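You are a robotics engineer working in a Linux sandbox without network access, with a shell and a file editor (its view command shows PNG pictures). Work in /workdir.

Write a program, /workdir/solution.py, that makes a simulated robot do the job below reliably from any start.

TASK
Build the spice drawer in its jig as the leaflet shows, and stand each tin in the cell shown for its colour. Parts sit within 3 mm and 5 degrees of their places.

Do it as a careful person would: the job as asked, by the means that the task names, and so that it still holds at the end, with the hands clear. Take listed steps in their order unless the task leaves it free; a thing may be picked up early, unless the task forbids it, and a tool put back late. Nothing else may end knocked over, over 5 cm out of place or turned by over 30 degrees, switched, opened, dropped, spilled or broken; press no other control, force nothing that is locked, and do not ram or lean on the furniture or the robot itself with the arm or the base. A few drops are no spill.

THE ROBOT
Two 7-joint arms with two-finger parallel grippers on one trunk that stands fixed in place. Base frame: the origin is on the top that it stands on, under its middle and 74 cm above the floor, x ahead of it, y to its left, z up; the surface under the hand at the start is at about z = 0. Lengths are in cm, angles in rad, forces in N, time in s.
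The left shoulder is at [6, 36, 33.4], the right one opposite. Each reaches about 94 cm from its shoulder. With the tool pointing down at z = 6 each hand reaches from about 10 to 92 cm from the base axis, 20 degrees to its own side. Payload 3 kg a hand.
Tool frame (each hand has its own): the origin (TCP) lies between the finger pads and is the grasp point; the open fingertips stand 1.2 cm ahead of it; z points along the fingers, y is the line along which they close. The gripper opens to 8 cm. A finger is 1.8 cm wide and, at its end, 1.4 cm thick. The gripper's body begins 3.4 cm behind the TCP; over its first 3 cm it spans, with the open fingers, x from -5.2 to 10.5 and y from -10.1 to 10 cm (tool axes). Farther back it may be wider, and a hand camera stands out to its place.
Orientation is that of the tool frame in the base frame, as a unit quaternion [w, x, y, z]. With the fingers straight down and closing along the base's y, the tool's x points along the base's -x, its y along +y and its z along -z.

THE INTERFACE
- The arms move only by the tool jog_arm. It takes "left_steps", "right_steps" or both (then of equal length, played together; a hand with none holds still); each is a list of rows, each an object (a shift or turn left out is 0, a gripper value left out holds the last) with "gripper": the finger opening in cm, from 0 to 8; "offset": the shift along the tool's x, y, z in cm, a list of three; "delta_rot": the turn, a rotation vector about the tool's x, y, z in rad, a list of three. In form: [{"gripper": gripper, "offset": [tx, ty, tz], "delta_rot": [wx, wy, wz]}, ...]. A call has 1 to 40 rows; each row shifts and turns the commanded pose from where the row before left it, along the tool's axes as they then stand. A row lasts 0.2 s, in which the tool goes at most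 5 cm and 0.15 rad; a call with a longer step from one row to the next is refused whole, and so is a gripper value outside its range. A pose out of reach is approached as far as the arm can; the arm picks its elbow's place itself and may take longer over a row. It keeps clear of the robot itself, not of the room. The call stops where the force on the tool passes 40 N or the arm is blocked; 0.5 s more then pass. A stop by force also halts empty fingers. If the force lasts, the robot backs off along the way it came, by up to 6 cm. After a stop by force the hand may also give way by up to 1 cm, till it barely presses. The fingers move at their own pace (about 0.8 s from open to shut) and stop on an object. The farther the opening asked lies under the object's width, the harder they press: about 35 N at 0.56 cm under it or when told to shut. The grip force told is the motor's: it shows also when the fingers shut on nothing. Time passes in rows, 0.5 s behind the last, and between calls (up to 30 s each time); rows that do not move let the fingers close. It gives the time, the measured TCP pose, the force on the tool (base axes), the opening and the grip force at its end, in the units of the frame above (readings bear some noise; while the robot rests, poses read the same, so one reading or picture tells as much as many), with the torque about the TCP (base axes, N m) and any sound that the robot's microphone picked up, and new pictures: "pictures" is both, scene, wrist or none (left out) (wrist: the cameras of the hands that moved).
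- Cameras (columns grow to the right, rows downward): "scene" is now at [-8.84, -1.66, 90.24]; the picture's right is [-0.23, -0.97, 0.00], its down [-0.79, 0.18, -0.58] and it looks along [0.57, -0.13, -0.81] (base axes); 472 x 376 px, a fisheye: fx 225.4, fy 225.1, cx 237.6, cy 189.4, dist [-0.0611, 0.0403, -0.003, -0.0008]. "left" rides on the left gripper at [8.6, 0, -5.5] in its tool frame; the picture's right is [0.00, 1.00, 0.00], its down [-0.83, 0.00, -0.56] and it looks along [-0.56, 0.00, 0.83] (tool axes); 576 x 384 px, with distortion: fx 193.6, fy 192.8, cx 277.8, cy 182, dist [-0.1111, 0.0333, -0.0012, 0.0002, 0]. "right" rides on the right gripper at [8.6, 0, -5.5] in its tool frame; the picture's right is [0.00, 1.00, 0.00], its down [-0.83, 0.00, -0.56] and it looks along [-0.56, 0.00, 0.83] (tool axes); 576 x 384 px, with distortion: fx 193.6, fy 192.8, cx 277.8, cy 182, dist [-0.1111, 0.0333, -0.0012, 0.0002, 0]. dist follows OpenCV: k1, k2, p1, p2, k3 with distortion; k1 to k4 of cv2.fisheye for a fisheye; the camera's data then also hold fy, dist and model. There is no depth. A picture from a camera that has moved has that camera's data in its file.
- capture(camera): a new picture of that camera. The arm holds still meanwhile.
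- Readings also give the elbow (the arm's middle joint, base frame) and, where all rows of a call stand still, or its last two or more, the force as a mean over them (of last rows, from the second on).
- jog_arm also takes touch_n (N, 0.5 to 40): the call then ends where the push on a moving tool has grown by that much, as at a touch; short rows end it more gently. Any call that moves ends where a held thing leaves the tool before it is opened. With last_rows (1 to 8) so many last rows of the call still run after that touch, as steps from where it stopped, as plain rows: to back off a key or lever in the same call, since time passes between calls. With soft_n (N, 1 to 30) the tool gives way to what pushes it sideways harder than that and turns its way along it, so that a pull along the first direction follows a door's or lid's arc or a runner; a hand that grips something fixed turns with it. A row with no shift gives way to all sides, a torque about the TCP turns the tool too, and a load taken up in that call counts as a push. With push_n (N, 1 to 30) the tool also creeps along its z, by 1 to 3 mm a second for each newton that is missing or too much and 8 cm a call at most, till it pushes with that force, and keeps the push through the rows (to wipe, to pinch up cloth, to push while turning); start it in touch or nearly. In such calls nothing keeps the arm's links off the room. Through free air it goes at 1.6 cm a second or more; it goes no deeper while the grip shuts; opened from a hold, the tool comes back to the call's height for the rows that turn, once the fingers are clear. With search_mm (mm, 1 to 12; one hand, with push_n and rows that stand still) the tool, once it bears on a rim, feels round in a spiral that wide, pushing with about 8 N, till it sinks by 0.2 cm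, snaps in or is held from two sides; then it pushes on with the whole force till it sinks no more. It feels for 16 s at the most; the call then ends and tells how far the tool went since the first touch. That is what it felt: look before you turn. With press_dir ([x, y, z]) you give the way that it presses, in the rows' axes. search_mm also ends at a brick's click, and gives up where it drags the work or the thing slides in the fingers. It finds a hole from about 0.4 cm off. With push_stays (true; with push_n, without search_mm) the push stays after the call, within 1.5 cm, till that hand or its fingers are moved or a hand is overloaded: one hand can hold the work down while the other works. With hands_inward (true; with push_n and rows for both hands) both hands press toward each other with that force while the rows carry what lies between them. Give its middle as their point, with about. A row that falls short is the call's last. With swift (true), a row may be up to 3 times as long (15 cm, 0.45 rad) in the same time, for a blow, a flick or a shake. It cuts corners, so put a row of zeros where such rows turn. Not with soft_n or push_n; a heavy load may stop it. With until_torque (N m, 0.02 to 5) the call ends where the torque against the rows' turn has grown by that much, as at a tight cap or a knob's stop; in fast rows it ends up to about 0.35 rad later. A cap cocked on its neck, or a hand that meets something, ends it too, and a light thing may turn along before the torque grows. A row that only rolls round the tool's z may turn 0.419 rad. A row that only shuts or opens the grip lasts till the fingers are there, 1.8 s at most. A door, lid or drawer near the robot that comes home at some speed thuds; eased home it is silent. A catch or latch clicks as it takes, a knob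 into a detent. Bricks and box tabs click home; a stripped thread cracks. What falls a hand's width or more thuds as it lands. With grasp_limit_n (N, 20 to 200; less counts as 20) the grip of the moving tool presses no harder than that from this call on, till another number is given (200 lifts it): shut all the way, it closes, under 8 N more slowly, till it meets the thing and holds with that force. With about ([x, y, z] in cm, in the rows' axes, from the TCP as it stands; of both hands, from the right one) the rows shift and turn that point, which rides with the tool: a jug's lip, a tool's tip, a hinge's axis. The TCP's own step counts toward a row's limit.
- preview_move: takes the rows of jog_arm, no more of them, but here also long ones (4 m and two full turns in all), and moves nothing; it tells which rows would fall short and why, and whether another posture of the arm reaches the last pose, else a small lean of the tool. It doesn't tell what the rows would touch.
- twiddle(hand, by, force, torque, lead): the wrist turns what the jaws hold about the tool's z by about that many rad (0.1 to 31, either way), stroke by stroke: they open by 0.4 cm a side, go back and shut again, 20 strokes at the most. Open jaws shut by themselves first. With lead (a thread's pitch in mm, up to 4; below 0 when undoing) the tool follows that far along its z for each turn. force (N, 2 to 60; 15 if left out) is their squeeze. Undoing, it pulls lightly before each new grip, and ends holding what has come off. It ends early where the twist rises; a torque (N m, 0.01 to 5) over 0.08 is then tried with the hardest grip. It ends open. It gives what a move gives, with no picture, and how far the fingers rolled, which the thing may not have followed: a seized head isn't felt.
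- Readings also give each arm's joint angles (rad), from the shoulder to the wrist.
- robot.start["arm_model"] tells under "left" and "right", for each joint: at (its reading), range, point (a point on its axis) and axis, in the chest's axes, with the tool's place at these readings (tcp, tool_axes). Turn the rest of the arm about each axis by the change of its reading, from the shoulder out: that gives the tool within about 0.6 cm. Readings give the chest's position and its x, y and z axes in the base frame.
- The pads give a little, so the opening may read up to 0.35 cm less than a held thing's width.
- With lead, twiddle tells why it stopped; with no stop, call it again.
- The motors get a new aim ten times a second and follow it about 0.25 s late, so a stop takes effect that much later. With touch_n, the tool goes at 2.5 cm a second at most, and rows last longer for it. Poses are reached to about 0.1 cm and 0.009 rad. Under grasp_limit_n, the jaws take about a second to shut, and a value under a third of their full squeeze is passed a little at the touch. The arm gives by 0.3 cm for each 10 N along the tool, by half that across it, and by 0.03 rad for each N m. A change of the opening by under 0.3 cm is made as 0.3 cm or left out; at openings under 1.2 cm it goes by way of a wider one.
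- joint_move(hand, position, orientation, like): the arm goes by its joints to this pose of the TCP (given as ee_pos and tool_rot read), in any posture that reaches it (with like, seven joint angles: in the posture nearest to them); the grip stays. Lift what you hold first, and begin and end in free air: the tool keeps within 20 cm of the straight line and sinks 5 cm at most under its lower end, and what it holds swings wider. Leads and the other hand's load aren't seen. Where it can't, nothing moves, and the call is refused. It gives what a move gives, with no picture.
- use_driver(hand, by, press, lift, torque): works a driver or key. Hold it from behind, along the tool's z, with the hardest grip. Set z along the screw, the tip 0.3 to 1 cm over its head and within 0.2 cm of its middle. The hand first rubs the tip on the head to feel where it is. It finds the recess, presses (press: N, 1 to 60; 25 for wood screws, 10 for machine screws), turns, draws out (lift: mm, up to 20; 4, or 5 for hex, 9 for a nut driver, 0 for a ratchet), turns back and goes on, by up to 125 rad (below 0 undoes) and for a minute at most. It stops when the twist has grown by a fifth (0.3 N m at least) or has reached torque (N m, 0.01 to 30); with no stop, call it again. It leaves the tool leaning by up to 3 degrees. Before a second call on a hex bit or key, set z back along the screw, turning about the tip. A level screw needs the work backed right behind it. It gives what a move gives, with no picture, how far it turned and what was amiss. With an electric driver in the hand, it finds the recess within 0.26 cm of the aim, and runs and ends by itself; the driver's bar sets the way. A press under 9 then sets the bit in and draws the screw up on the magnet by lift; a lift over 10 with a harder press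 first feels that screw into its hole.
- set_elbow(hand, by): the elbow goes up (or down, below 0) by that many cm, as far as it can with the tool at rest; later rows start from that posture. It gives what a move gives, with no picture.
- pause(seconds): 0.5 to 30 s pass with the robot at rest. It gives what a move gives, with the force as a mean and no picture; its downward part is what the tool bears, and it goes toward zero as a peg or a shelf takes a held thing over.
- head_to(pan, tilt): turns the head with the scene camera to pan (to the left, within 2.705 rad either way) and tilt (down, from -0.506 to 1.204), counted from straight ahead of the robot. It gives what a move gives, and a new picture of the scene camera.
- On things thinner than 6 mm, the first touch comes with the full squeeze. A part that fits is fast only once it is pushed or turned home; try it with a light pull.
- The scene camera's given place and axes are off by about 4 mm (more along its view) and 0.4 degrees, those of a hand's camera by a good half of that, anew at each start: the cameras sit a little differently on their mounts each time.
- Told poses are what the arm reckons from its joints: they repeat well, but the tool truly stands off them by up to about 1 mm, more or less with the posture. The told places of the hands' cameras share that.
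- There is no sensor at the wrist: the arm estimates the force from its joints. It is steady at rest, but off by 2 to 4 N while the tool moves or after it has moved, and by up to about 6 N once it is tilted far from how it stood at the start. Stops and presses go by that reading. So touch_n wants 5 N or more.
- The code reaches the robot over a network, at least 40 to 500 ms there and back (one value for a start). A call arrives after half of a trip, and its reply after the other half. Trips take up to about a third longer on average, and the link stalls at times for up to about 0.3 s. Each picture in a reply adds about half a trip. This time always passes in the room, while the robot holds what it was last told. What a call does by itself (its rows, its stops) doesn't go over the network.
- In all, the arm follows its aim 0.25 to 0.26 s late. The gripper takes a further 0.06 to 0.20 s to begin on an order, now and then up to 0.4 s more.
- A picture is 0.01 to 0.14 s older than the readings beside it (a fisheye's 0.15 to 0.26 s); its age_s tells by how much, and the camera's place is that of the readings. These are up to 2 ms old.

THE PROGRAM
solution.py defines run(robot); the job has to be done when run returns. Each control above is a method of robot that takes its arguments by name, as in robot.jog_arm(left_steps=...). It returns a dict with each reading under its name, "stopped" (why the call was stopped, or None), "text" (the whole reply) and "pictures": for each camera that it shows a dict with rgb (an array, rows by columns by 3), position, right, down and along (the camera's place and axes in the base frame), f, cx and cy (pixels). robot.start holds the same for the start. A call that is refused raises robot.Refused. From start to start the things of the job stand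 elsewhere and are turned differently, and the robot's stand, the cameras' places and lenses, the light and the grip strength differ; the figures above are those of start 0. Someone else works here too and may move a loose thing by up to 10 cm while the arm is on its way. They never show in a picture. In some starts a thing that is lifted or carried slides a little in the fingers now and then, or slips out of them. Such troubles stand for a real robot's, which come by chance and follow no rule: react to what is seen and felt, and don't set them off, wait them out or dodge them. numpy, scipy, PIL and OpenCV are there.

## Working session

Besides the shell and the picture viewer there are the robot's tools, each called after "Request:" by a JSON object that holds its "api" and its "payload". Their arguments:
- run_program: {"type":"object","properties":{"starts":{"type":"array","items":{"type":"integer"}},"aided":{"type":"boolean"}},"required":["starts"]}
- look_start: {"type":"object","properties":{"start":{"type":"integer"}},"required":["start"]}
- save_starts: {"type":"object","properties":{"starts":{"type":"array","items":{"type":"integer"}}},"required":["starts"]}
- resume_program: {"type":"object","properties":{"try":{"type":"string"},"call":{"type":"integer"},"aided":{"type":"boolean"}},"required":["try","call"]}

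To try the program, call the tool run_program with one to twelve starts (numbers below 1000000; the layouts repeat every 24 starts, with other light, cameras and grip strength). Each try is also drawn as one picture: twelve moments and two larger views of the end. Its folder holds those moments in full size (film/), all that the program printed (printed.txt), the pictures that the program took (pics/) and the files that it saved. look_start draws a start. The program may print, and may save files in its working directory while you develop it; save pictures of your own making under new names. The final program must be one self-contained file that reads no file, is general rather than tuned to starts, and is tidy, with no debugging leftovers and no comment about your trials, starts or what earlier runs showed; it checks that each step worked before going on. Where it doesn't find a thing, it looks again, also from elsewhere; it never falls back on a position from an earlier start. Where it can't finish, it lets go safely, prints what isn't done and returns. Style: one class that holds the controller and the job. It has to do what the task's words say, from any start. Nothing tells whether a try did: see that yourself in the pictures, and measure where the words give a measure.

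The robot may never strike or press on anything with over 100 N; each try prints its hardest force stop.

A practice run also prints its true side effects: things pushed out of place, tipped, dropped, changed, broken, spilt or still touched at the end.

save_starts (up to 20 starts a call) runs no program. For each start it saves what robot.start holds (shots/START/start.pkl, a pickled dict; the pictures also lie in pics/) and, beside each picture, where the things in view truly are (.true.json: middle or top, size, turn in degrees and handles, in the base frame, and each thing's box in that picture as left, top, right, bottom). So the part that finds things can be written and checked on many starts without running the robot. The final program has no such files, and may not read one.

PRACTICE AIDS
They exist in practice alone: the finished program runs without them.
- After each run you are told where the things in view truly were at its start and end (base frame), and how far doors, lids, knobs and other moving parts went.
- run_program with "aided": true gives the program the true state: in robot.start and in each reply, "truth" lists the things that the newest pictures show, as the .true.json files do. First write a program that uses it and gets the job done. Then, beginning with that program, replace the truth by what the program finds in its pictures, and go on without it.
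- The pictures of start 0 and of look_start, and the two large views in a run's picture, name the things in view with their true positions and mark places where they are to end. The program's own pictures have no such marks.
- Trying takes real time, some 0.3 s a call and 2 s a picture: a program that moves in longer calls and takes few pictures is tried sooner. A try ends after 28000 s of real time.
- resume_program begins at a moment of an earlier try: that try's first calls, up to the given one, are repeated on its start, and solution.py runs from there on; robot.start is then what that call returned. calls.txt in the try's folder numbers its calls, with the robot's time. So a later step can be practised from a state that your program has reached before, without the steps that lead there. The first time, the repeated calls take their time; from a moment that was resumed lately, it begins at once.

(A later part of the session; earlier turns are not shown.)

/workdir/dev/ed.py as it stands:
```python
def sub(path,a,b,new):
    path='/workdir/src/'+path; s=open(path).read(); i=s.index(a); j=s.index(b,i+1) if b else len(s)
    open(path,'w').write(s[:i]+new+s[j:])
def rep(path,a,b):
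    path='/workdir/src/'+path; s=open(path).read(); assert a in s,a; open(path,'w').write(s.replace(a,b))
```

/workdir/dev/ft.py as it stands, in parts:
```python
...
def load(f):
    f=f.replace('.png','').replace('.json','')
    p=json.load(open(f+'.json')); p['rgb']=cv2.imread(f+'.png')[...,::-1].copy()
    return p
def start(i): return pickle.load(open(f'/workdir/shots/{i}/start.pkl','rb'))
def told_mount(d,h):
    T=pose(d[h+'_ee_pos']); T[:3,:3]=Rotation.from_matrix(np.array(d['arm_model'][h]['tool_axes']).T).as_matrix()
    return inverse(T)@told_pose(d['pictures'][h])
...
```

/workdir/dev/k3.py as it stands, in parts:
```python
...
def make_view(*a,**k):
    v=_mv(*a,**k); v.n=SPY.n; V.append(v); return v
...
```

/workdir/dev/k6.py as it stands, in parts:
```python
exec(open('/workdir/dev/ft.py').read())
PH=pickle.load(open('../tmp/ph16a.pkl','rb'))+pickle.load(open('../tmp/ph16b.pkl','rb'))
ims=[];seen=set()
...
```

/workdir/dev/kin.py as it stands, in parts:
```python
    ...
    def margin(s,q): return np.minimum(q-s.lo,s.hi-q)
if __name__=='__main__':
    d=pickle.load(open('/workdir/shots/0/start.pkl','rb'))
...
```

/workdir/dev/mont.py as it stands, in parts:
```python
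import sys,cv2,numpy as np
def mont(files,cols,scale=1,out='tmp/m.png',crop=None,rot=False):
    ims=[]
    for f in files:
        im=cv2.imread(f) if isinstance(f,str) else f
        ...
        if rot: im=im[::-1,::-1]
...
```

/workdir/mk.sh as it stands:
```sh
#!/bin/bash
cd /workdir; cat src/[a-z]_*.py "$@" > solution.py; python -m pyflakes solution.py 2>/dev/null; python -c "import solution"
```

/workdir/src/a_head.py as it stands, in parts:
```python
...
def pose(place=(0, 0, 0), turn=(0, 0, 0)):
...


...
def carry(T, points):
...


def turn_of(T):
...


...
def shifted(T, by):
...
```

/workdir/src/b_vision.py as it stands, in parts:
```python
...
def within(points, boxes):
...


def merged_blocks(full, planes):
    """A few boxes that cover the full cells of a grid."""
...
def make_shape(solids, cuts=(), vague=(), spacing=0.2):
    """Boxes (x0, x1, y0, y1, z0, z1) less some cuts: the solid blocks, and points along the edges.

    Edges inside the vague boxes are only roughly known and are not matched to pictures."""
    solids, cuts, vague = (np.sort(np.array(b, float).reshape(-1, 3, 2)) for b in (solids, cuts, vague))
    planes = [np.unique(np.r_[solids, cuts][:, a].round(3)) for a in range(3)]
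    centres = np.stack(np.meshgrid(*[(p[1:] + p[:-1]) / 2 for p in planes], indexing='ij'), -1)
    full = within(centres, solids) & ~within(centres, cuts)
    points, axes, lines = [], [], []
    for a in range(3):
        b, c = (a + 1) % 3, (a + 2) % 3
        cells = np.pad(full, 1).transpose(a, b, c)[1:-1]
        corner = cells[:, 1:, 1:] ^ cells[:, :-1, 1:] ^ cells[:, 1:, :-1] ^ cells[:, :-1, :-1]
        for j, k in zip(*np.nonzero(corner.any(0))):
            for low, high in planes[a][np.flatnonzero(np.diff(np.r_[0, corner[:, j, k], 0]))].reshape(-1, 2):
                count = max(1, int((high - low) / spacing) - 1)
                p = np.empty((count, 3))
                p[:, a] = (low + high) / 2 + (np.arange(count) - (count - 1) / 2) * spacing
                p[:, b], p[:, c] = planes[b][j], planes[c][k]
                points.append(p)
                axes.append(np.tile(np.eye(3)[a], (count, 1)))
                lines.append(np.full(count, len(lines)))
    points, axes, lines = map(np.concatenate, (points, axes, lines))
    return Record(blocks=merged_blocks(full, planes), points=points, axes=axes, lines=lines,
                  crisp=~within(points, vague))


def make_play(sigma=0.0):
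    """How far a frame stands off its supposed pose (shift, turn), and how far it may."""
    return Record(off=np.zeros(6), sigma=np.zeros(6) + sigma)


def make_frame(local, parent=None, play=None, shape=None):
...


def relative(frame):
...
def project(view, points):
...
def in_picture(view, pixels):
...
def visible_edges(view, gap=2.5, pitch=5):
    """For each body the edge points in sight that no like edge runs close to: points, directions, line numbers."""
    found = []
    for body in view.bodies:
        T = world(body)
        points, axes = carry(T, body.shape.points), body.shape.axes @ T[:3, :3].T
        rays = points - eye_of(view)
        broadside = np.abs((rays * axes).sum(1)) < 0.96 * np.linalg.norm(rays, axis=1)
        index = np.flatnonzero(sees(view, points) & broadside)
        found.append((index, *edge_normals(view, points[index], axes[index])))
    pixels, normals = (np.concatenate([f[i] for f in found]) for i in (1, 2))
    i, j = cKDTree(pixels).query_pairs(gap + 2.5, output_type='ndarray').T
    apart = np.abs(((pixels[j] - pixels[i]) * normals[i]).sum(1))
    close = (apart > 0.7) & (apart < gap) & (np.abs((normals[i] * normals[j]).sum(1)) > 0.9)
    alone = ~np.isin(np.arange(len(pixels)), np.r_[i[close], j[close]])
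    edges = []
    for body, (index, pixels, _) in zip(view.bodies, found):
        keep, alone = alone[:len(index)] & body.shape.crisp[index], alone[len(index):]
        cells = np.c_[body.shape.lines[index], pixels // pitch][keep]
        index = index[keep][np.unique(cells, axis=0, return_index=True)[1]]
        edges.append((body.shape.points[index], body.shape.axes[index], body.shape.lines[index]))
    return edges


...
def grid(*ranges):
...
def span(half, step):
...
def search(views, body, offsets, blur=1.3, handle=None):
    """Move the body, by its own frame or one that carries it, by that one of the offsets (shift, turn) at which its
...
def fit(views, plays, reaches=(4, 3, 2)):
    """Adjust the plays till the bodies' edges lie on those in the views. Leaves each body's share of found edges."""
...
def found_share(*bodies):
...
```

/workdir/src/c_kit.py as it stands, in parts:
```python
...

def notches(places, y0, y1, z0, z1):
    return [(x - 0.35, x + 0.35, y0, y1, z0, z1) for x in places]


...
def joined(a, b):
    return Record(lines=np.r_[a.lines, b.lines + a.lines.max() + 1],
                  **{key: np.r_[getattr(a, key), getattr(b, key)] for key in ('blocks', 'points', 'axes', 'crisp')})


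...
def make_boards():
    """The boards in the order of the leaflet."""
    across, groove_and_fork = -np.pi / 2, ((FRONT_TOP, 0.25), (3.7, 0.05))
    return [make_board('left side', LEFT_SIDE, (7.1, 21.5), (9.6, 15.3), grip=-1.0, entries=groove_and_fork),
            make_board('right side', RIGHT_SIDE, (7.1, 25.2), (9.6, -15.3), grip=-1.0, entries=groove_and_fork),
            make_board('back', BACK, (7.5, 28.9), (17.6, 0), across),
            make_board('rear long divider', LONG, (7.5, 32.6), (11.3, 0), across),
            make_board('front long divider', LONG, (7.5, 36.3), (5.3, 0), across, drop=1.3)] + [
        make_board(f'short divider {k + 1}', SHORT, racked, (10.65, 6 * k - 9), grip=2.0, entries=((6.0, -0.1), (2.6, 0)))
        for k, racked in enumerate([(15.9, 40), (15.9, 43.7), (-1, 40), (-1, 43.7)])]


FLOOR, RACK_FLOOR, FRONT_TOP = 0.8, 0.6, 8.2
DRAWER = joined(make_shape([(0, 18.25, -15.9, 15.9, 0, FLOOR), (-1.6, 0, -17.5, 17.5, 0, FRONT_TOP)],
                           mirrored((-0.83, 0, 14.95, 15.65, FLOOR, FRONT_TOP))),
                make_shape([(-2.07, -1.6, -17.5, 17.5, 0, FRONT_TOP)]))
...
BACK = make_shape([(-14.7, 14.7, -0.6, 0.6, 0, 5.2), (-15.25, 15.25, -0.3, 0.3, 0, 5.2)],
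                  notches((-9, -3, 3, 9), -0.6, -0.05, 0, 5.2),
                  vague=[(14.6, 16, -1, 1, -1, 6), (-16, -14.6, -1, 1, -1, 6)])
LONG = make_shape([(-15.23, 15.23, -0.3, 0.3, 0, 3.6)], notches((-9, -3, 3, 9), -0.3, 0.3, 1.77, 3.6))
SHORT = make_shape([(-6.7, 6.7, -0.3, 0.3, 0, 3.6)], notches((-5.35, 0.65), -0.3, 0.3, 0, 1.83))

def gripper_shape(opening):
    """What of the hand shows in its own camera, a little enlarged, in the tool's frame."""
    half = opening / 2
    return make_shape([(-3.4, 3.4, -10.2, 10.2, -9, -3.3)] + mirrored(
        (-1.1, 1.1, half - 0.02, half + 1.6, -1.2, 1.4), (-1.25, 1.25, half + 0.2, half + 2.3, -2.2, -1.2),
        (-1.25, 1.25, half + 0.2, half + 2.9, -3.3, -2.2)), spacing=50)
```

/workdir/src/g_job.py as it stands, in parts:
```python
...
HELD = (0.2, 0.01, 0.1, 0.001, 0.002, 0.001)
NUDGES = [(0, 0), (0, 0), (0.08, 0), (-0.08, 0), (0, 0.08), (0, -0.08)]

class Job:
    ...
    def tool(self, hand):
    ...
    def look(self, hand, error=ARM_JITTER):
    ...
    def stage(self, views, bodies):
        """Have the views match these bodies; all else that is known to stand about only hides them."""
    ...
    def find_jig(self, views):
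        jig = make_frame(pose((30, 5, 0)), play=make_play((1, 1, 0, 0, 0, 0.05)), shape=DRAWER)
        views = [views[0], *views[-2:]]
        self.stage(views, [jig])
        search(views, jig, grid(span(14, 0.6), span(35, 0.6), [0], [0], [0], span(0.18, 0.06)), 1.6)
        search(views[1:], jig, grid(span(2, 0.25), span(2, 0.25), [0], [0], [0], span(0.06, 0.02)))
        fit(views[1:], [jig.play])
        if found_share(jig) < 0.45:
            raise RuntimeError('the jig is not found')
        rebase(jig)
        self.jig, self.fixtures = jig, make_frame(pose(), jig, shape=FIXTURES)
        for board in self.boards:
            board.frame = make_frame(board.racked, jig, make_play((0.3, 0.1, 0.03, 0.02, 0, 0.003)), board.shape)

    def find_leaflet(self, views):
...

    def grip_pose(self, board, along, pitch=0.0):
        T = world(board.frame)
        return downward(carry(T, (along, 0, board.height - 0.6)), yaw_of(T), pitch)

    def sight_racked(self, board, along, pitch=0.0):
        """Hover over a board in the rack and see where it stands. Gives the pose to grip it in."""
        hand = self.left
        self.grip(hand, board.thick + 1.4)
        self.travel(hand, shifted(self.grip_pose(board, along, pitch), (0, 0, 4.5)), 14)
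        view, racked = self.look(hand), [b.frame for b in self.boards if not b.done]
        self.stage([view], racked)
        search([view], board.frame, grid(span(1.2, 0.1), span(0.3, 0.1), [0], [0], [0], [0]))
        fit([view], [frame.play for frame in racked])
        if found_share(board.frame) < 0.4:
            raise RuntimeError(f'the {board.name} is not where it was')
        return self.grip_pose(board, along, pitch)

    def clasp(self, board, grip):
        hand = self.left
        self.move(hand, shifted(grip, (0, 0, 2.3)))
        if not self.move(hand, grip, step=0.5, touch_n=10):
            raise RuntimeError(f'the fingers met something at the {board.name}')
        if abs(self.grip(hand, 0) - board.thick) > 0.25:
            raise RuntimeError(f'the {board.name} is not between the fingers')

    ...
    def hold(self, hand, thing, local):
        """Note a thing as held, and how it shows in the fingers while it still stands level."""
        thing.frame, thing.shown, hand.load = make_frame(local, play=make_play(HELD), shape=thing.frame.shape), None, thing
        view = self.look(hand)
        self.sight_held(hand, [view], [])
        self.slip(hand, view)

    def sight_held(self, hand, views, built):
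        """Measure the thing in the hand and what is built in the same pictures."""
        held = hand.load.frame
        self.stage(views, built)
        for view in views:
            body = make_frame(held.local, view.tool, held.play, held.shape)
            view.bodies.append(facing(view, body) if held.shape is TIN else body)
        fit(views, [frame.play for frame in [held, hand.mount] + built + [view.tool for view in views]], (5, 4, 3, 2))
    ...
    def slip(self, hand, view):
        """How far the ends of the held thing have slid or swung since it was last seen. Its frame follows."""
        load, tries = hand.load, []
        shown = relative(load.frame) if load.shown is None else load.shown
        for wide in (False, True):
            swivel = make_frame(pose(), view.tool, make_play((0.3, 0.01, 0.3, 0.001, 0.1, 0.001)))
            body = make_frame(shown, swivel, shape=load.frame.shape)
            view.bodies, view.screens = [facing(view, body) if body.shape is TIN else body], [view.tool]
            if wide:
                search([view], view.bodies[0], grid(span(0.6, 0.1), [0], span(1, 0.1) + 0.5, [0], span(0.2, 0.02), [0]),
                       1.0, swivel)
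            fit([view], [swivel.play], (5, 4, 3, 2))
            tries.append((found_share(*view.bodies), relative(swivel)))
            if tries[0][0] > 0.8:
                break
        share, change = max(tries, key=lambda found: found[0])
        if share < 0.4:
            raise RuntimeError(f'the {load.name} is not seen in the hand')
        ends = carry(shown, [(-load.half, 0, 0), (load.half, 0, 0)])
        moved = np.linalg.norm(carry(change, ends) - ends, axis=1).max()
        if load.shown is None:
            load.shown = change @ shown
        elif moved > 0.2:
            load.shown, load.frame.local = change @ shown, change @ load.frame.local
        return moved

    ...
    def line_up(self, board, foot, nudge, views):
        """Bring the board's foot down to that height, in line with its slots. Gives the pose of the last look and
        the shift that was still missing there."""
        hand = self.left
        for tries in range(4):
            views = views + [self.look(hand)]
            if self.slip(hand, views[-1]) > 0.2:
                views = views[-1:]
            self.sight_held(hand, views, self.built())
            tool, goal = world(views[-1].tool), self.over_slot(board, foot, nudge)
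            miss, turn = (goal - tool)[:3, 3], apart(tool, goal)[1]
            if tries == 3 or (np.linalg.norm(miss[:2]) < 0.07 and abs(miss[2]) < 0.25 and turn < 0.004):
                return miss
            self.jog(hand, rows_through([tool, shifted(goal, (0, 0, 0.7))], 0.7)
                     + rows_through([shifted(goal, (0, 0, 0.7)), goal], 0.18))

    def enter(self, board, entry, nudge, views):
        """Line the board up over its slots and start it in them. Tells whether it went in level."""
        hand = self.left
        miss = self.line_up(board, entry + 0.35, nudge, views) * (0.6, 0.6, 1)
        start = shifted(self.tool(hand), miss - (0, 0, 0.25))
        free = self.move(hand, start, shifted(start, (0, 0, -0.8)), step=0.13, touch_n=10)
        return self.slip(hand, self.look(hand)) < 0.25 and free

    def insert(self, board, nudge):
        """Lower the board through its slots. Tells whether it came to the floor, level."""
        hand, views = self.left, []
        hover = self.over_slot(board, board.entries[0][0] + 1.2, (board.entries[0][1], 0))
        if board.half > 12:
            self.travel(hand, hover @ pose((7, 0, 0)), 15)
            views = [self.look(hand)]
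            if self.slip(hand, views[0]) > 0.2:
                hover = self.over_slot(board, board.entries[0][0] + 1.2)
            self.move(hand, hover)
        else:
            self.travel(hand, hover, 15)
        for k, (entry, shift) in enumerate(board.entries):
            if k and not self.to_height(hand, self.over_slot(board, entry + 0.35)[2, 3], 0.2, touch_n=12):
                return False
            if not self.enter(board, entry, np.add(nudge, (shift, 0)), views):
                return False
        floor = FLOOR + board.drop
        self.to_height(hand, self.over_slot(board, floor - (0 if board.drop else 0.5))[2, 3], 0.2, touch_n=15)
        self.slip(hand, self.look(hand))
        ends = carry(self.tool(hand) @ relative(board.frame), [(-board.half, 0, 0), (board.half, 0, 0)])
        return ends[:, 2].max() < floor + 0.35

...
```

View /workdir/tmp/m.png

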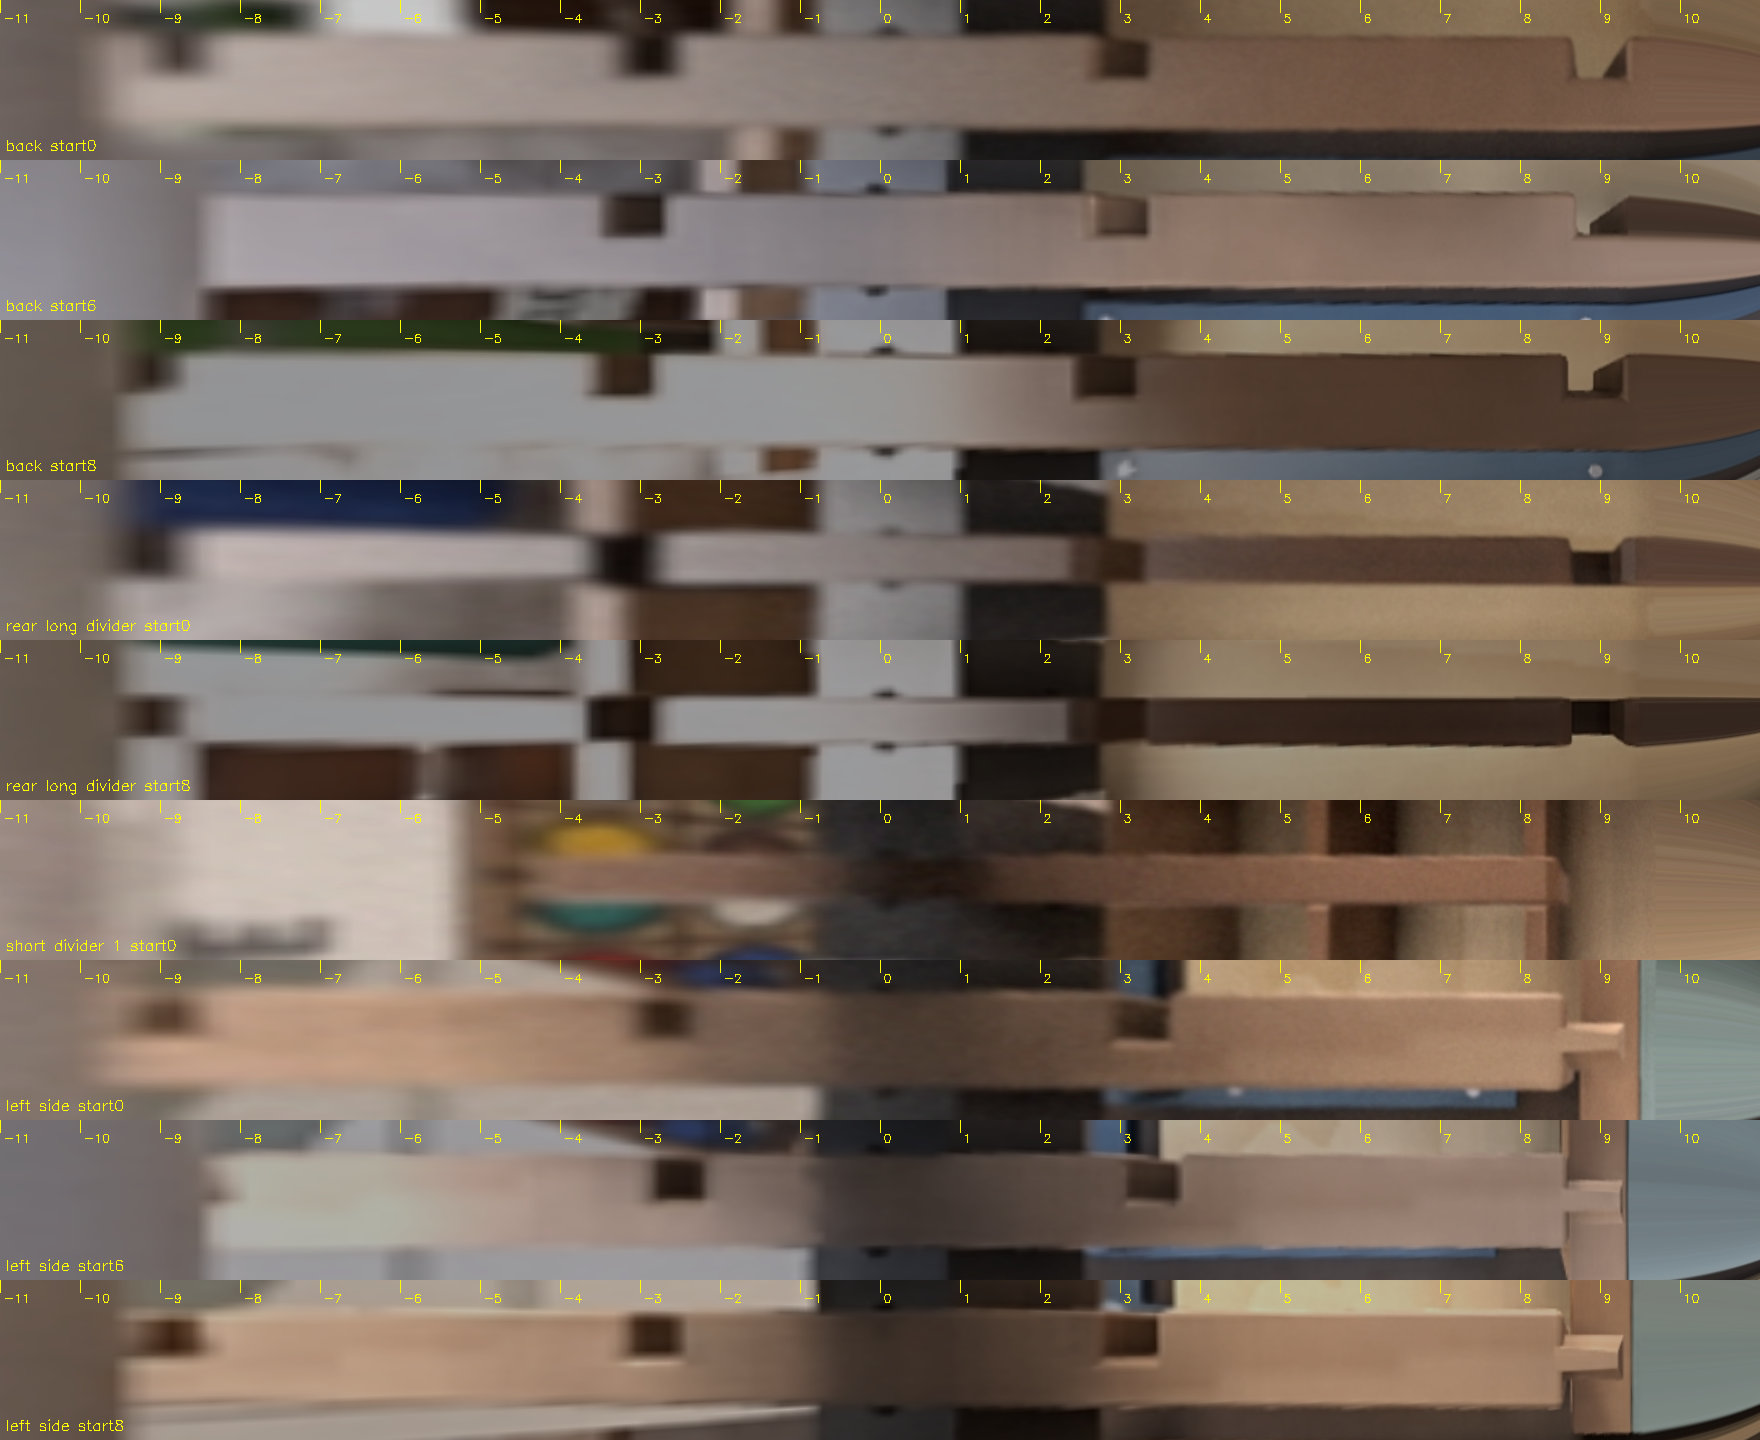

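```bash
cd /workdir/dev && cp -r ../src ../tmp/src_016 && python - <<'EOF'
from ed import *
rep('b_vision.py','''    Edges inside the vague boxes are only roughly known and are not matched to pictures."""''','''    Tiny edges, and those inside the vague boxes, are only roughly known and are left out."""''')
sub('b_vision.py','''                count = max(1, int((high - low) / spacing) - 1)''','''def make_play''','''                p = np.empty((max(3, int((high - low) / spacing) - 1), 3))
                p[:, a] = np.linspace(low, high, len(p) + 2)[1:-1]
                p[:, b], p[:, c] = planes[b][j], planes[c][k]
                p = p[~within(p, vague) & (high - low > 0.2)]
                points.append(p)
                axes.append(np.tile(np.eye(3)[a], (len(p), 1)))
                lines.append(np.full(len(p), len(lines)))
    points, axes, lines = map(np.concatenate, (points, axes, lines))
    return Record(blocks=merged_blocks(full, planes), points=points, axes=axes, lines=lines)


''')
rep('b_vision.py','keep, alone = alone[:len(index)] & body.shape.crisp[index], alone[len(index):]','keep, alone = alone[:len(index)], alone[len(index):]')
rep('c_kit.py','''def notches(places, y0, y1, z0, z1):
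    return [(x - 0.35, x + 0.35, y0, y1, z0, z1) for x in places]''','''def notches(places, y0, y1, z0, z1, half=0.35):
    return [(x - half, x + half, y0, y1, z0, z1) for x in places]


def divider_shape(half, slots, chamfered, mouth):
    """A divider whose top is chamfered to that distance on both sides of some places."""
    return make_shape([(-half, half, -0.3, 0.3, 0, 3.6)], slots + notches(chamfered, -0.3, 0.3, 3.45, 3.6, mouth),
                      vague=notches(np.add.outer(chamfered, (-mouth, mouth)).ravel(), -1, 1, 3.4, 3.5, 0.05))''')
rep('c_kit.py',"('blocks', 'points', 'axes', 'crisp')","('blocks', 'points', 'axes')")
sub('c_kit.py','LONG = make_shape','\n\ndef gripper_shape','''LONG = divider_shape(15.23, notches(SLOTS, -0.3, 0.3, 1.77, 3.6), SLOTS, 0.5)
SHORT = divider_shape(6.7, notches((-5.35, 0.65), -0.3, 0.3, 0, 1.83), (-6.7, 6.7), 0.15)
''')
rep('c_kit.py','notches((-9, -3, 3, 9), -0.6','notches(SLOTS, -0.6')
rep('c_kit.py','FLOOR, RACK_FLOOR, FRONT_TOP = 0.8, 0.6, 8.2\n','FLOOR, RACK_FLOOR, FRONT_TOP = 0.8, 0.6, 8.2\nSLOTS = (-9, -3, 3, 9)\n')
rep('d_tins.py','''lines=lines,
                  crisp=np.ones(len(lines), bool), blocks=np.array(blocks))''','''lines=lines, blocks=np.array(blocks))''')
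EOF
cat > k7.py <<'EOF'
exec(open('/workdir/dev/ft.py').read())
PH=pickle.load(open('../tmp/ph16a.pkl','rb'))+pickle.load(open('../tmp/ph16b.pkl','rb'))
B={b.name:b for b in make_boards()}
np.set_printoptions(precision=2,formatter={'float':lambda x:'%5.2f'%x})
def est(v,shape,shown,sig,wide=None,only=None):
    sw=make_frame(pose(),v.tool,make_play(sig)); body=make_frame(shown,sw,shape=shape); v.bodies,v.screens=[body],[v.tool]
    if wide is not None: search([v],body,wide,1.0,sw)
    fit([v],[sw.play],(4,3,2)); return relative(sw),found_share(body)
def cross(shape):
    k=np.abs(shape.axes[:,1])>.5
    return Record(blocks=shape.blocks,points=shape.points[k],axes=shape.axes[k],lines=shape.lines[k])
if __name__=='__main__':
  for p in PH:
    b=B[p['name']]; V=p['views']
    for v in V: v.rgb=v.rgb.astype(np.float32)
    T,sh=est(V[0],b.shape,p['local'],HELD,grid(span(.9,.05),[0],span(.2,.1),[0],[0],[0])); L=T@p['local']
    print(p['run'][4:],p['name'][:12],V[0].n,'hold',T[[0,2],3],'%.2f'%sh)
    for nm,shape in (('all',b.shape),('crs',cross(b.shape))):
        out=[]
        for v in V:
            T,sh=est(v,shape,L,(.2,.01,.1,.001,.05,.001)); out.append('%4.0f'%(1000*turn_of(T)[1]))
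        print('    ',nm,*out)
EOF
python k7.py
```

```text
start6 left side 48 hold [-0.01  0.04] 0.98
     all   -4   -5   -8   -8   -7   -7   -4   -3   -6   -5   -3    1
     crs   -6   -4   -7   -7   -7   -7   -3   -3   -5   -5   -5   -4
start6 right side 83 hold [-0.03  0.04] 0.96
     all   -2    2   -1   -0   -0   -0    0    0    1    6
     crs   -3    1   -3   -3   -2   -3   -2   -2   -2    6
start6 back 114 hold [-0.04  0.02] 0.89
     all    2   -1   -2    3    3    3   -1
     crs    2   -1   -2    5    5    3   -1
start6 back 142 hold [ 0.04  0.01] 0.93
     all    2    2    0   -0   -0   -1    0   -3
     crs    3    2    1    0    0    0    0   -3
start6 back 172 hold [ 0.04  0.00] 0.94
     all   -0    2   -1    4    4    3    0
     crs    0    1   -2    5    5    2    8
start6 back 200 hold [ 0.03  0.00] 0.95
     all    1    2    5    3    3    2    8   -1
     crs    1    1    4    3    3    2    8    1
start6 back 230 hold [ 0.01 -0.00] 0.89
     all    1    3    5    4    4    4    4   -0
     crs    1    3    5    3    4    3    4    1
start6 back 260 hold [ 0.01  0.02] 0.94
     all    0    1    2    1    2    2    1   -3
     crs    1    1    3    2    2    2    1    1
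start8 left side 60 hold [-0.05 -0.03] 0.85
     all    1    6    6    7    7    6   12   11    8   -1
     crs    2   11   11   12   13    8   10    9    9   -1
start8 right side 103 hold [-0.00 -0.05] 0.76
     all   -3    0   -2   -2   -0   -3   -0   -1   -1  -10
     crs   -2   -2   -5   -5   -1   -5   -3   -2   -3   -6
start8 back 146 hold [-0.01 -0.00] 0.78
     all   -4    2    5    6    3    3   11
     crs   -1    4    4    4    4    4   12
start8 rear long di 183 hold [-0.02 -0.11] 0.84
     all   -1   -1    2   -1   -3   -3   -3
     crs    0   -4    2    0   -2   -2   -2
start8 front long d 220 hold [ 0.60 -0.08] 0.81
     all    6  -20  -20  -21  -19  -20   -0
     crs    7  -21  -21  -20  -19  -20   -3
start0 left side 60 hold [-0.04  0.03] 0.98
     all    5    1    5    5    6    2    1    2    1    0
     crs    5   -2    2    4    5    0   -3   -1   -2   -1
start0 right side 91 hold [-0.06  0.07] 0.86
     all    3    3    3    3    2    4    3    1    0    2   -1    0
     crs    3    2    2    2    2    3    2    0   -1    1   -8    1
start0 back 126 hold [-0.02  0.02] 0.68
     all    7   -2   -1   -3    2   -4
     crs    5   -1    2    0    5   -5
start0 rear long di 149 hold [-0.03 -0.10] 0.91
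     all    4  -11  -13   -8  -12  -18
     crs    1   -3   -5   -4   -4  -15
start0 front long d 172 hold [-0.05 -0.02] 0.94
     all    0   -5   -4    0    0   -1    4    7
     crs   -2   -5   -3    5    3    4    5    5
start0 short divide 204 hold [-0.33 -0.10] 0.90
     all    6    2    4    5  -47
     crs    6   -0    4    5  -46
start0 short divide 228 hold [-0.18  0.18] 0.82
     all  -12    5    2    4
     crs    5   10    2   -4
start0 short divide 251 hold [-0.49 -0.02] 0.83
     all   -2   -4   -2   -1   11  -52
     crs   -2   -4   -4   -2   -7  -53
start0 short divide 277 hold [-0.26 -0.19] 0.77
     all    5   -5    3    3  -35
     crs    5  -13    3    4   18
start0 short divide 301 hold [-0.39 -0.10] 0.86
     all   -2   -1   -1   -2   -2  -19
     crs   -2   -3   -1   -1   -1  -18
start0 short divide 327 hold [-0.38 -0.11] 0.85
     all    2   -1   -0    1    0  -36
     crs    2    0    1    2   -0  -37
```

```bash
cd /workdir/dev && python - <<'EOF'
from ed import *
sub('g_job.py',"        view, racked = self.look(hand)","    def clasp",'''        view = self.look(hand)
        for reach in (1.2, 10):
            self.rack(board, relative(board.frame)[0, 3])
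            self.stage([view], [board.frame])
            search([view], board.frame, grid(span(reach, 0.05), span(0.2, 0.1), [0], [0], [0], [0]), 1.0)
            fit([view], [board.frame.play])
            if found_share(board.frame) > 0.5:
                return self.grip_pose(board, along, pitch)
        raise RuntimeError(f'the {board.name} is not in its lane')

''')
rep('g_job.py','''            board.frame = make_frame(board.racked, jig, make_play((0.3, 0.1, 0.03, 0.02, 0, 0.003)), board.shape)
''','''            self.rack(board, board.racked[0, 3])
''')
rep('g_job.py','''    def grip_pose(self, board''','''    def rack(self, board, x):
        """Suppose the board to stand upright in its lane, that far along."""
        board.frame = make_frame(pose((x, *board.racked[1:3, 3])), self.jig, make_play(RACKED), board.shape)

    def grip_pose(self, board''')
rep('g_job.py','HELD = ','RACKED = (0.3, 0.1, 0.03, 0.02, 0, 0.003)\nHELD = ')
rep('g_job.py','''        view = self.look(hand)
        self.sight_held(hand, [view], [])
''','''        view, swivel = self.look(hand), make_frame(pose())
        swivel.parent, view.bodies = view.tool, [make_frame(local, swivel, shape=thing.frame.shape)]
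        search([view], view.bodies[0], grid(span(0.7, 0.05), [0], [0], [0], [0], [0]), 1.0, swivel)
        thing.frame.local = swivel.local @ local
        self.sight_held(hand, [view], [])
''')
rep('g_job.py','elif moved > 0.2:','elif moved > SLIP:')
rep('g_job.py','views[-1]) > 0.2:','views[-1]) > SLIP:')
rep('g_job.py','views[0]) > 0.2:','views[0]) > SLIP:')
rep('g_job.py','NUDGES =','SLIP = 0.33\nNUDGES =')
rep('g_job.py','''shifted(start, (0, 0, -0.8)), step=0.13, touch_n=10)
        return self.slip(hand, self.look(hand)) < 0.25 and free''','''shifted(start, (0, 0, -1.1)), step=0.13, touch_n=10)
        return self.slip(hand, self.look(hand)) < SLIP and free''')
rep('g_job.py','''        ends = carry(self.tool(hand) @ relative(board.frame), [(-board.half, 0, 0), (board.half, 0, 0)])
        return ends[:, 2].max() < floor + 0.35''','''        ends = carry(self.tool(hand) @ relative(board.frame), [(-board.half, 0, 0), (board.half, 0, 0)])
        return ends[:, 2].mean() < floor + 0.3''')
rep('c_kit.py','grip=2.0','grip=2.15')
EOF
cd ..; ./mk.sh dev/spy.py; python - <<'EOF'
exec(open('/workdir/dev/ft.py').read())
o=[]
for i in range(24):
    try: d=start(i)
    except Exception: continue
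    M=told_mount(d,'left'); v=make_view(d['pictures']['left'],make_frame(M))
    xs=np.arange(-14,14,.05); ok=in_picture(v,project(v,np.c_[xs,0*xs,0*xs-.6])); o.append(xs[ok].max())
print(np.array(o))
EOF
```

```text
[9.6  9.5  9.4  9.55 9.6  9.55 9.35 9.5  9.55 9.55 9.6  9.5  9.35 9.35 9.6  9.4  9.45 9.4  9.4  9.4  9.3  9.6  9.35 9.4 ]
```

Request:
{"api": "run_program", "payload": {"starts": [6,0,8], "aided": true}}

```text
start 6: the program ran to its end; ended at 243 s after 127 calls; force stops 0; side effects: none; picture: runs/017_start6/film.png
truly, at the start (base frame, cm): drawer side middle [37.1, 18.5, 3.2], turned 0.0 degrees; drawer side middle [37.1, 22.2, 3.2], turned 0.0 degrees; drawer back middle [37.5, 25.9, 3.2], turned 0.0 degrees; long divider middle [37.5, 29.6, 2.4], turned 0.0 degrees; long divider middle [37.5, 33.3, 2.4], turned 0.0 degrees; short divider middle [29.0, 37.0, 2.4], turned 0.0 degrees; short divider middle [29.0, 40.7, 2.4], turned 0.0 degrees; short divider middle [45.9, 37.0, 2.4], turned 0.0 degrees; short divider middle [45.9, 40.7, 2.4], turned 0.0 degrees; paprika tin middle [37.5, -55.6, 3.5], turned 14.0 degrees; sage tin middle [48.4, -52.8, 3.5], turned 61.0 degrees; turmeric tin middle [9.8, -10.8, 3.5], turned 91.0 degrees; pepper tin middle [41.3, -32.2, 3.5], turned -156.0 degrees; mace tin middle [22.1, -47.5, 3.5], turned 97.0 degrees; juniper tin middle [20.7, -30.0, 3.5], turned -160.0 degrees; salt tin middle [29.1, -25.1, 3.5], turned -96.0 degrees
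truly, at the end (base frame, cm): drawer side middle [39.6, 12.3, 3.4], turned 0.0 degrees; drawer side middle [39.7, -18.4, 4.3], turned 0.0 degrees; drawer back middle [47.5, -3.0, 7.7], turned -90.0 degrees; long divider middle [37.5, 29.6, 2.4], turned 0.0 degrees; long divider middle [37.5, 33.3, 2.4], turned 0.0 degrees; short divider middle [29.0, 37.0, 2.4], turned 0.0 degrees; short divider middle [29.0, 40.7, 2.4], turned 0.0 degrees; short divider middle [45.9, 37.0, 2.4], turned 0.0 degrees; short divider middle [45.9, 40.7, 2.4], turned 0.0 degrees; paprika tin middle [37.5, -55.6, 3.5], turned 14.0 degrees; sage tin middle [48.4, -52.8, 3.5], turned 61.0 degrees; turmeric tin middle [9.8, -10.8, 3.5], turned 91.0 degrees; pepper tin middle [41.3, -32.2, 3.5], turned -156.0 degrees; mace tin middle [22.1, -47.5, 3.5], turned 97.0 degrees; juniper tin middle [20.7, -30.0, 3.5], turned -160.0 degrees; salt tin middle [29.1, -25.1, 3.5], turned -96.0 degrees
END 2 0 cpu 45 RuntimeError('the left arm was stopped on its way')

start 0: the program ran to its end; ended at 689 s after 438 calls; force stops 0; side effects: none; picture: runs/017_start0/film.png
truly, at the start (base frame, cm): drawer side middle [37.1, 38.5, 3.2], turned 0.0 degrees; drawer side middle [37.1, 42.2, 3.2], turned 0.0 degrees; drawer back middle [37.5, 45.9, 3.2], turned 0.0 degrees; long divider middle [37.5, 49.6, 2.4], turned 0.0 degrees; long divider middle [37.5, 53.3, 2.4], turned 0.0 degrees; short divider middle [29.0, 57.0, 2.4], turned 0.0 degrees; short divider middle [29.0, 60.7, 2.4], turned 0.0 degrees; short divider middle [45.9, 57.0, 2.4], turned 0.0 degrees; short divider middle [45.9, 60.7, 2.4], turned 0.0 degrees; paprika tin middle [32.3, -7.1, 3.5], turned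 -70.0 degrees; sage tin middle [9.0, -9.4, 3.5], turned 18.0 degrees; turmeric tin middle [13.5, 5.2, 3.5], turned 129.0 degrees; pepper tin middle [22.1, -30.0, 3.5], turned -4.0 degrees; mace tin middle [36.5, -25.0, 3.5], turned 90.0 degrees; juniper tin middle [37.3, -18.2, 3.5], turned 11.0 degrees; salt tin middle [16.0, 21.6, 3.5], turned 71.0 degrees
truly, at the end (base frame, cm): drawer side middle [39.5, 32.2, 3.4], turned 0.0 degrees; drawer side middle [39.5, 1.6, 3.4], turned 0.0 degrees; drawer back middle [47.5, 16.9, 3.4], turned -90.0 degrees; long divider middle [41.2, 16.9, 2.6], turned -90.0 degrees; long divider middle [35.2, 17.0, 2.6], turned -90.0 degrees; short divider middle [40.6, 20.0, 2.6], turned 0.0 degrees; short divider middle [40.6, 25.9, 2.6], turned 0.0 degrees; short divider middle [40.6, 8.0, 2.6], turned 0.0 degrees; short divider middle [40.6, 14.0, 2.6], turned 0.0 degrees; paprika tin middle [32.3, -7.1, 3.5], turned -70.0 degrees; sage tin middle [9.0, -9.4, 3.5], turned 18.0 degrees; turmeric tin middle [13.5, 5.2, 3.5], turned 129.0 degrees; pepper tin middle [22.1, -30.0, 3.5], turned -4.0 degrees; mace tin middle [36.5, -25.0, 3.5], turned 90.0 degrees; juniper tin middle [37.3, -18.2, 3.5], turned 11.0 degrees; salt tin middle [16.0, 21.6, 3.5], turned 71.0 degrees
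END 9 0 cpu 133

start 8: the program ran to its end; ended at 676 s after 461 calls; force stops 1, the hardest at 40 N; side effects: none; picture: runs/017_start8/film.png
truly, at the start (base frame, cm): drawer side middle [32.1, 28.5, 3.2], turned 0.0 degrees; drawer side middle [32.1, 32.2, 3.2], turned 0.0 degrees; drawer back middle [32.5, 35.9, 3.2], turned 0.0 degrees; long divider middle [32.5, 39.6, 2.4], turned 0.0 degrees; long divider middle [32.5, 43.3, 2.4], turned 0.0 degrees; short divider middle [24.0, 47.0, 2.4], turned 0.0 degrees; short divider middle [24.0, 50.7, 2.4], turned 0.0 degrees; short divider middle [40.9, 47.0, 2.4], turned 0.0 degrees; short divider middle [40.9, 50.7, 2.4], turned 0.0 degrees; paprika tin middle [29.7, -40.1, 3.5], turned -147.0 degrees; sage tin middle [32.3, -26.2, 3.5], turned -134.0 degrees; turmeric tin middle [23.9, -17.5, 3.5], turned -119.0 degrees; pepper tin middle [43.1, -41.6, 3.5], turned -125.0 degrees; mace tin middle [4.9, -22.8, 3.5], turned 28.0 degrees; juniper tin middle [52.3, -26.1, 3.5], turned 46.0 degrees; salt tin middle [14.3, 0.4, 3.5], turned -86.0 degrees
truly, at the end (base frame, cm): drawer side middle [34.5, 22.3, 3.4], turned 0.0 degrees; drawer side middle [34.6, -8.3, 3.4], turned 0.0 degrees; drawer back middle [42.5, 7.0, 3.4], turned -90.0 degrees; long divider middle [36.2, 7.0, 2.6], turned -90.0 degrees; long divider middle [30.2, 7.1, 2.6], turned -90.0 degrees; short divider middle [35.6, 10.0, 2.6], turned -1.0 degrees; short divider middle [35.6, 16.1, 2.6], turned -1.0 degrees; short divider middle [35.7, -2.0, 2.6], turned -1.0 degrees; short divider middle [35.6, 4.0, 2.6], turned -1.0 degrees; paprika tin middle [29.7, -40.1, 3.5], turned -147.0 degrees; sage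 tin middle [32.3, -26.2, 3.5], turned -134.0 degrees; turmeric tin middle [23.9, -17.5, 3.5], turned -119.0 degrees; pepper tin middle [43.1, -41.6, 3.5], turned -125.0 degrees; mace tin middle [4.9, -22.8, 3.5], turned 28.0 degrees; juniper tin middle [52.3, -26.1, 3.5], turned 46.0 degrees; salt tin middle [14.3, 0.4, 3.5], turned -86.0 degrees
END 9 0 cpu 112
```

```bash
cd /workdir && cat > dev/tt.sh <<'EOF'
#!/bin/bash
# brief trace
grep -h "INSERT.*False\|ENTER.*False\|STOP\|SOUND\|REFUSED\|preview\|Error\|!!" "$@" | sed 's/the force on the tool changed by as much as was asked; the commanded pose now l*i*/touch/; s/stopped in //; s/(left hand)/L/; s/(right hand)/R/' | cut -c1-170
EOF
chmod +x dev/tt.sh; sed -n '/== right side/,$p' runs/017_start6/trace.txt | grep "^ *#" | cut -c1-190; dev/tt.sh runs/017_start0/trace.txt; echo; dev/tt.sh runs/017_start8/trace.txt
```

```text
#75 == right side racked [37.3  22.16  0.56] [ 0.03 -0.06 -0.03 -0.09  0.   -0.21] share 0.96 T drawer  [37.1, 22.2, 3.2] y0.0 t180 [0.6, 5.8]
  #79 held 1 [-0.   -0.02 -0.03] mnt [ 0.02  0.   -0.  ] jig [ 0.09 -0.03  0.   -0.02  0.03  0.23] sh 0.96 0.00 tcp [36.38 22.1   5.13]
     #79 slip 0.04 sh 0.96 [-0.   -0.01 -0.27] tcp [36.38 22.1   5.13]
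     #83 slip 0.04 sh 0.96 [ 0.02 -0.01  0.18] tcp [ 39.1  -18.49  14.21]
  #83 held 1 [-0.03 -0.01 -0.01] mnt [ 0.02  0.   -0.01] jig [ 0.06 -0.03 -0.02  0.02 -0.1   0.37] sh 0.96 0.89 tcp [ 39.1  -18.49  14.21] miss [ 0.25 -0.11  8.89 -0.66 -0.44 -0.14]
     #85 slip 0.02 sh 0.97 [-0.01  0.02  0.07] tcp [ 39.07 -18.32  13.03]
  #85 held 2 [-0.04 -0.   -0.  ] mnt [ 0.02  0.01 -0.01] jig [ 0.04 -0.04 -0.04  0.05 -0.18  0.37] sh 0.96 0.92 tcp [ 39.07 -18.32  13.03] miss [ 0.24  0.06  7.72  0.2  -0.27 -0.17]
     #87 slip 0.03 sh 0.97 [-0.01  0.01  0.14] tcp [ 39.13 -18.38  11.7 ]
  #87 ENTER right side 8.2 [0.25 0.  ] True [-1.7, -1.0, -1.5]
     #89 slip 0.04 sh 0.97 [-0.    0.01  0.21] tcp [ 39.15 -18.37   8.64]
  #89 held 1 [ 0.   -0.03 -0.02] mnt [ 0.02  0.   -0.01] jig [ 0.03  0.01 -0.   -0.09 -0.13  0.2 ] sh 0.97 1.00 tcp [ 39.15 -18.37   8.64] miss [ 0.35 -0.01  3.18  0.38 -0.3   0.01]
     #91 slip 0.03 sh 0.96 [-0.    0.01  0.18] tcp [ 38.89 -18.36   8.64]
  #91 held 2 [-0.   -0.02 -0.01] mnt [ 0.02  0.01 -0.02] jig [ 0.03 -0.03 -0.05  0.11 -0.3   0.12] sh 0.96 1.00 tcp [ 38.89 -18.36   8.64] miss [0.07 0.03 3.32 0.1  0.74 0.07]
     #93 slip 0.04 sh 0.96 [0.   0.01 0.26] tcp [ 38.82 -18.35   8.61]
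  #93 held 3 [-0.01 -0.02 -0.01] mnt [ 0.02  0.01 -0.02] jig [ 0.03 -0.03 -0.06  0.11 -0.34  0.12] sh 0.96 1.00 tcp [ 38.82 -18.35   8.61] miss [ 0.06  0.05  3.29  0.15 -0.06  0.08]
     #95 slip 0.03 sh 0.94 [-0.01  0.01  0.11] tcp [ 38.82 -18.37   7.18]
  #95 ENTER right side 3.7 [0.05 0.  ] True [-0.6, -0.5, -0.3]
     #97 slip 0.04 sh 0.94 [-0.01  0.    0.37] tcp [ 38.84 -18.39   5.33]
  #97 INSERT right side (0, 0) True
  #100 seated right side T drawer  [39.6, -18.4, 3.4] y0.0 t180 [0.8, 6.0] t 194.2
#104 == back racked [37.69 25.88  0.57] [-0.08 -0.01  0.    0.06  0.   -0.1 ] share 1.00 T drawer  [37.5, 25.9, 3.2] y0.0 t0 [0.6, 5.8]
  #108 held 1 [-0.02 -0.   -0.  ] mnt [0.02 0.   0.  ] jig [-0.02 -0.04 -0.   -0.1  -0.04 -0.01] sh 0.93 0.00 tcp [37.69 25.88  5.11]
     #108 slip 0.12 sh 0.92 [0.   0.02 0.61] tcp [37.69 25.88  5.11]
     #112 slip 0.03 sh 0.98 [0.   0.   0.14] tcp [47.72  3.86 11.69]
     #114 slip 0.06 sh 0.98 [ 0.02 -0.02 -0.23] tcp [47.58 -3.04 11.73]
  #114 held 2 [-0.04  0.02  0.09] mnt [ 0.02  0.   -0.  ] jig [ 0.   -0.01 -0.01  0.06  0.02 -0.11] sh 0.98 0.99 tcp [47.58 -3.04 11.73] miss [-0.18 -0.03  6.45  0.39 -0.62  0.28]
     #116 slip 0.08 sh 0.98 [-0.02  0.02  0.35] tcp [47.68 -3.24 10.81]
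  #116 held 3 [-0.05  0.02  0.11] mnt [ 0.02  0.   -0.  ] jig [ 0.   -0.   -0.02  0.07  0.   -0.13] sh 0.97 0.98 tcp [47.68 -3.24 10.81] miss [-0.02  0.06  5.54 -0.59  0.19  0.33]
     #118 slip 0.08 sh 0.96 [-0.02  0.02  0.36] tcp [47.63 -3.23 10.8 ]
  #118 held 4 [-0.05  0.02  0.12] mnt [ 0.02  0.   -0.  ] jig [-0.   -0.01 -0.02  0.09 -0.01 -0.16] sh 0.96 0.99 tcp [47.63 -3.23 10.8 ] miss [-0.04  0.04  5.53  0.25  0.26  0.4 ]
     #120 slip 0.11 sh 0.98 [ 0.02 -0.04 -0.44] tcp [47.56 -3.27 10.89]
  #120 held 5 [-0.05  0.02  0.12] mnt [ 0.02  0.   -0.  ] jig [-0.01 -0.01 -0.02  0.08 -0.02 -0.18] sh 0.96 0.99 tcp [47.56 -3.27 10.89] miss [ 0.04 -0.01  5.61  0.32 -0.6  -0.53]
     #122 slip 0.26 sh 0.88 [-0.01  0.17  0.56] tcp [47.59 -3.16  9.54]
  #122 ENTER back 6.0 [0 0] True [-2.9, 4.3, 2.3]
  #123 STOP stopped in row 6 (left hand): the force on the tool changed by as much as was asked; the commanded pose now li [47.61, -3.09, 9.2] [-2.2, 2.9, -0.8]
     #124 slip 0.27 sh 0.81 [-0.01  0.21 -0.38] tcp [47.61 -3.09  9.2 ]
  #124 INSERT back (0, 0) False
  #127 STOP stopped in row 6 (left hand): the held thing left the tool; the commanded pose is now the measured one [46.21, 8.02, 16.21] [-0.7, -0.9, -0.7]
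  #83 STOP row 13 L: touch [38.29, 32.29, 5.36] [3.0, 0.1, 0.7]
  #122 STOP row 8 L: touch [38.39, 1.71, 6.32] [-1.6, -0.9, 2.0]
  #123 INSERT right side (0, 0) False
  #127 STOP row 17 L: touch [36.86, 42.13, 6.28] [0.4, -0.6, 1.3]
  #185 STOP row 24 L: touch [47.53, 17.07, 5.34] [0.4, -1.8, -0.4]
  #212 STOP row 24 L: touch [41.31, 17.1, 3.75] [-0.2, -2.3, 3.6]
  #246 STOP row 13 L: touch [35.36, 16.87, 5.59] [-0.8, -1.2, 3.1]
  #271 STOP row 7 L: touch [42.82, 7.98, 3.94] [-1.0, 1.7, 2.9]
  #306 STOP row 7 L: touch [42.77, 13.98, 3.88] [0.5, -2.3, 2.0]
  #329 STOP row 12 L: touch [42.21, 19.9, 8.41] [0.3, -0.3, 2.1]
  #330 ENTER short divider 3 6.0 [-0.1  0. ] False [0.3, -0.3, 2.1]
  #330 INSERT short divider 3 (0, 0) False
  #334 STOP row 22 L: touch [30.57, 56.98, 3.64] [-0.4, -2.4, 0.6]
  #361 STOP row 7 L: touch [42.87, 19.94, 3.93] [1.0, -0.4, 1.9]
  #362 INSERT short divider 3 (0, 0) False
  #366 STOP row 22 L: touch [31.07, 57.04, 3.63] [-0.7, -0.9, 0.7]
  #399 STOP row 8 L: touch [42.65, 19.97, 3.86] [0.2, 0.5, 0.9]
  #434 STOP row 7 L: touch [42.62, 25.92, 3.84] [-1.1, -1.9, 2.0]

  #79 STOP row 12 L: touch [33.35, 22.4, 5.4] [1.3, -2.3, 1.4]
  #158 STOP row 24 L: touch [42.42, 7.09, 5.39] [-0.1, -0.9, -0.8]
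  #197 STOP row 24 L: touch [36.14, 7.06, 3.79] [0.0, 0.0, -0.6]
  #211 STOP row 1 L: the force on the tool passed its limit at 40 N (the readings are from after the  [42.86, 43.26, 3.53] [-0.1, -1.1, -1.1]
  #243 STOP row 12 L: touch [30.33, 6.95, 5.62] [0.3, 1.7, 0.3]
  #265 ENTER short divider 1 6.0 [-0.1  0. ] False [1.0, -1.3, 0.0]
  #265 INSERT short divider 1 (0, 0) False
  #269 STOP row 22 L: touch [42.77, 46.89, 3.55] [1.1, 1.5, 0.2]
  #287 ENTER short divider 1 6.0 [-0.1  0. ] False [0.4, -0.8, -0.1]
  #287 INSERT short divider 1 (0, 0) False
  #340 ENTER short divider 2 6.0 [-0.1  0. ] False [-0.8, 0.5, 0.2]
  #340 INSERT short divider 2 (0, 0) False
  #344 STOP row 22 L: touch [42.9, 50.68, 3.61] [0.4, -0.4, 0.1]
  #414 STOP row 7 L: touch [37.63, 10.02, 3.8] [-0.4, 0.1, -0.9]
  #457 STOP row 7 L: touch [37.65, 16.05, 3.73] [0.5, 0.6, -0.1]
```

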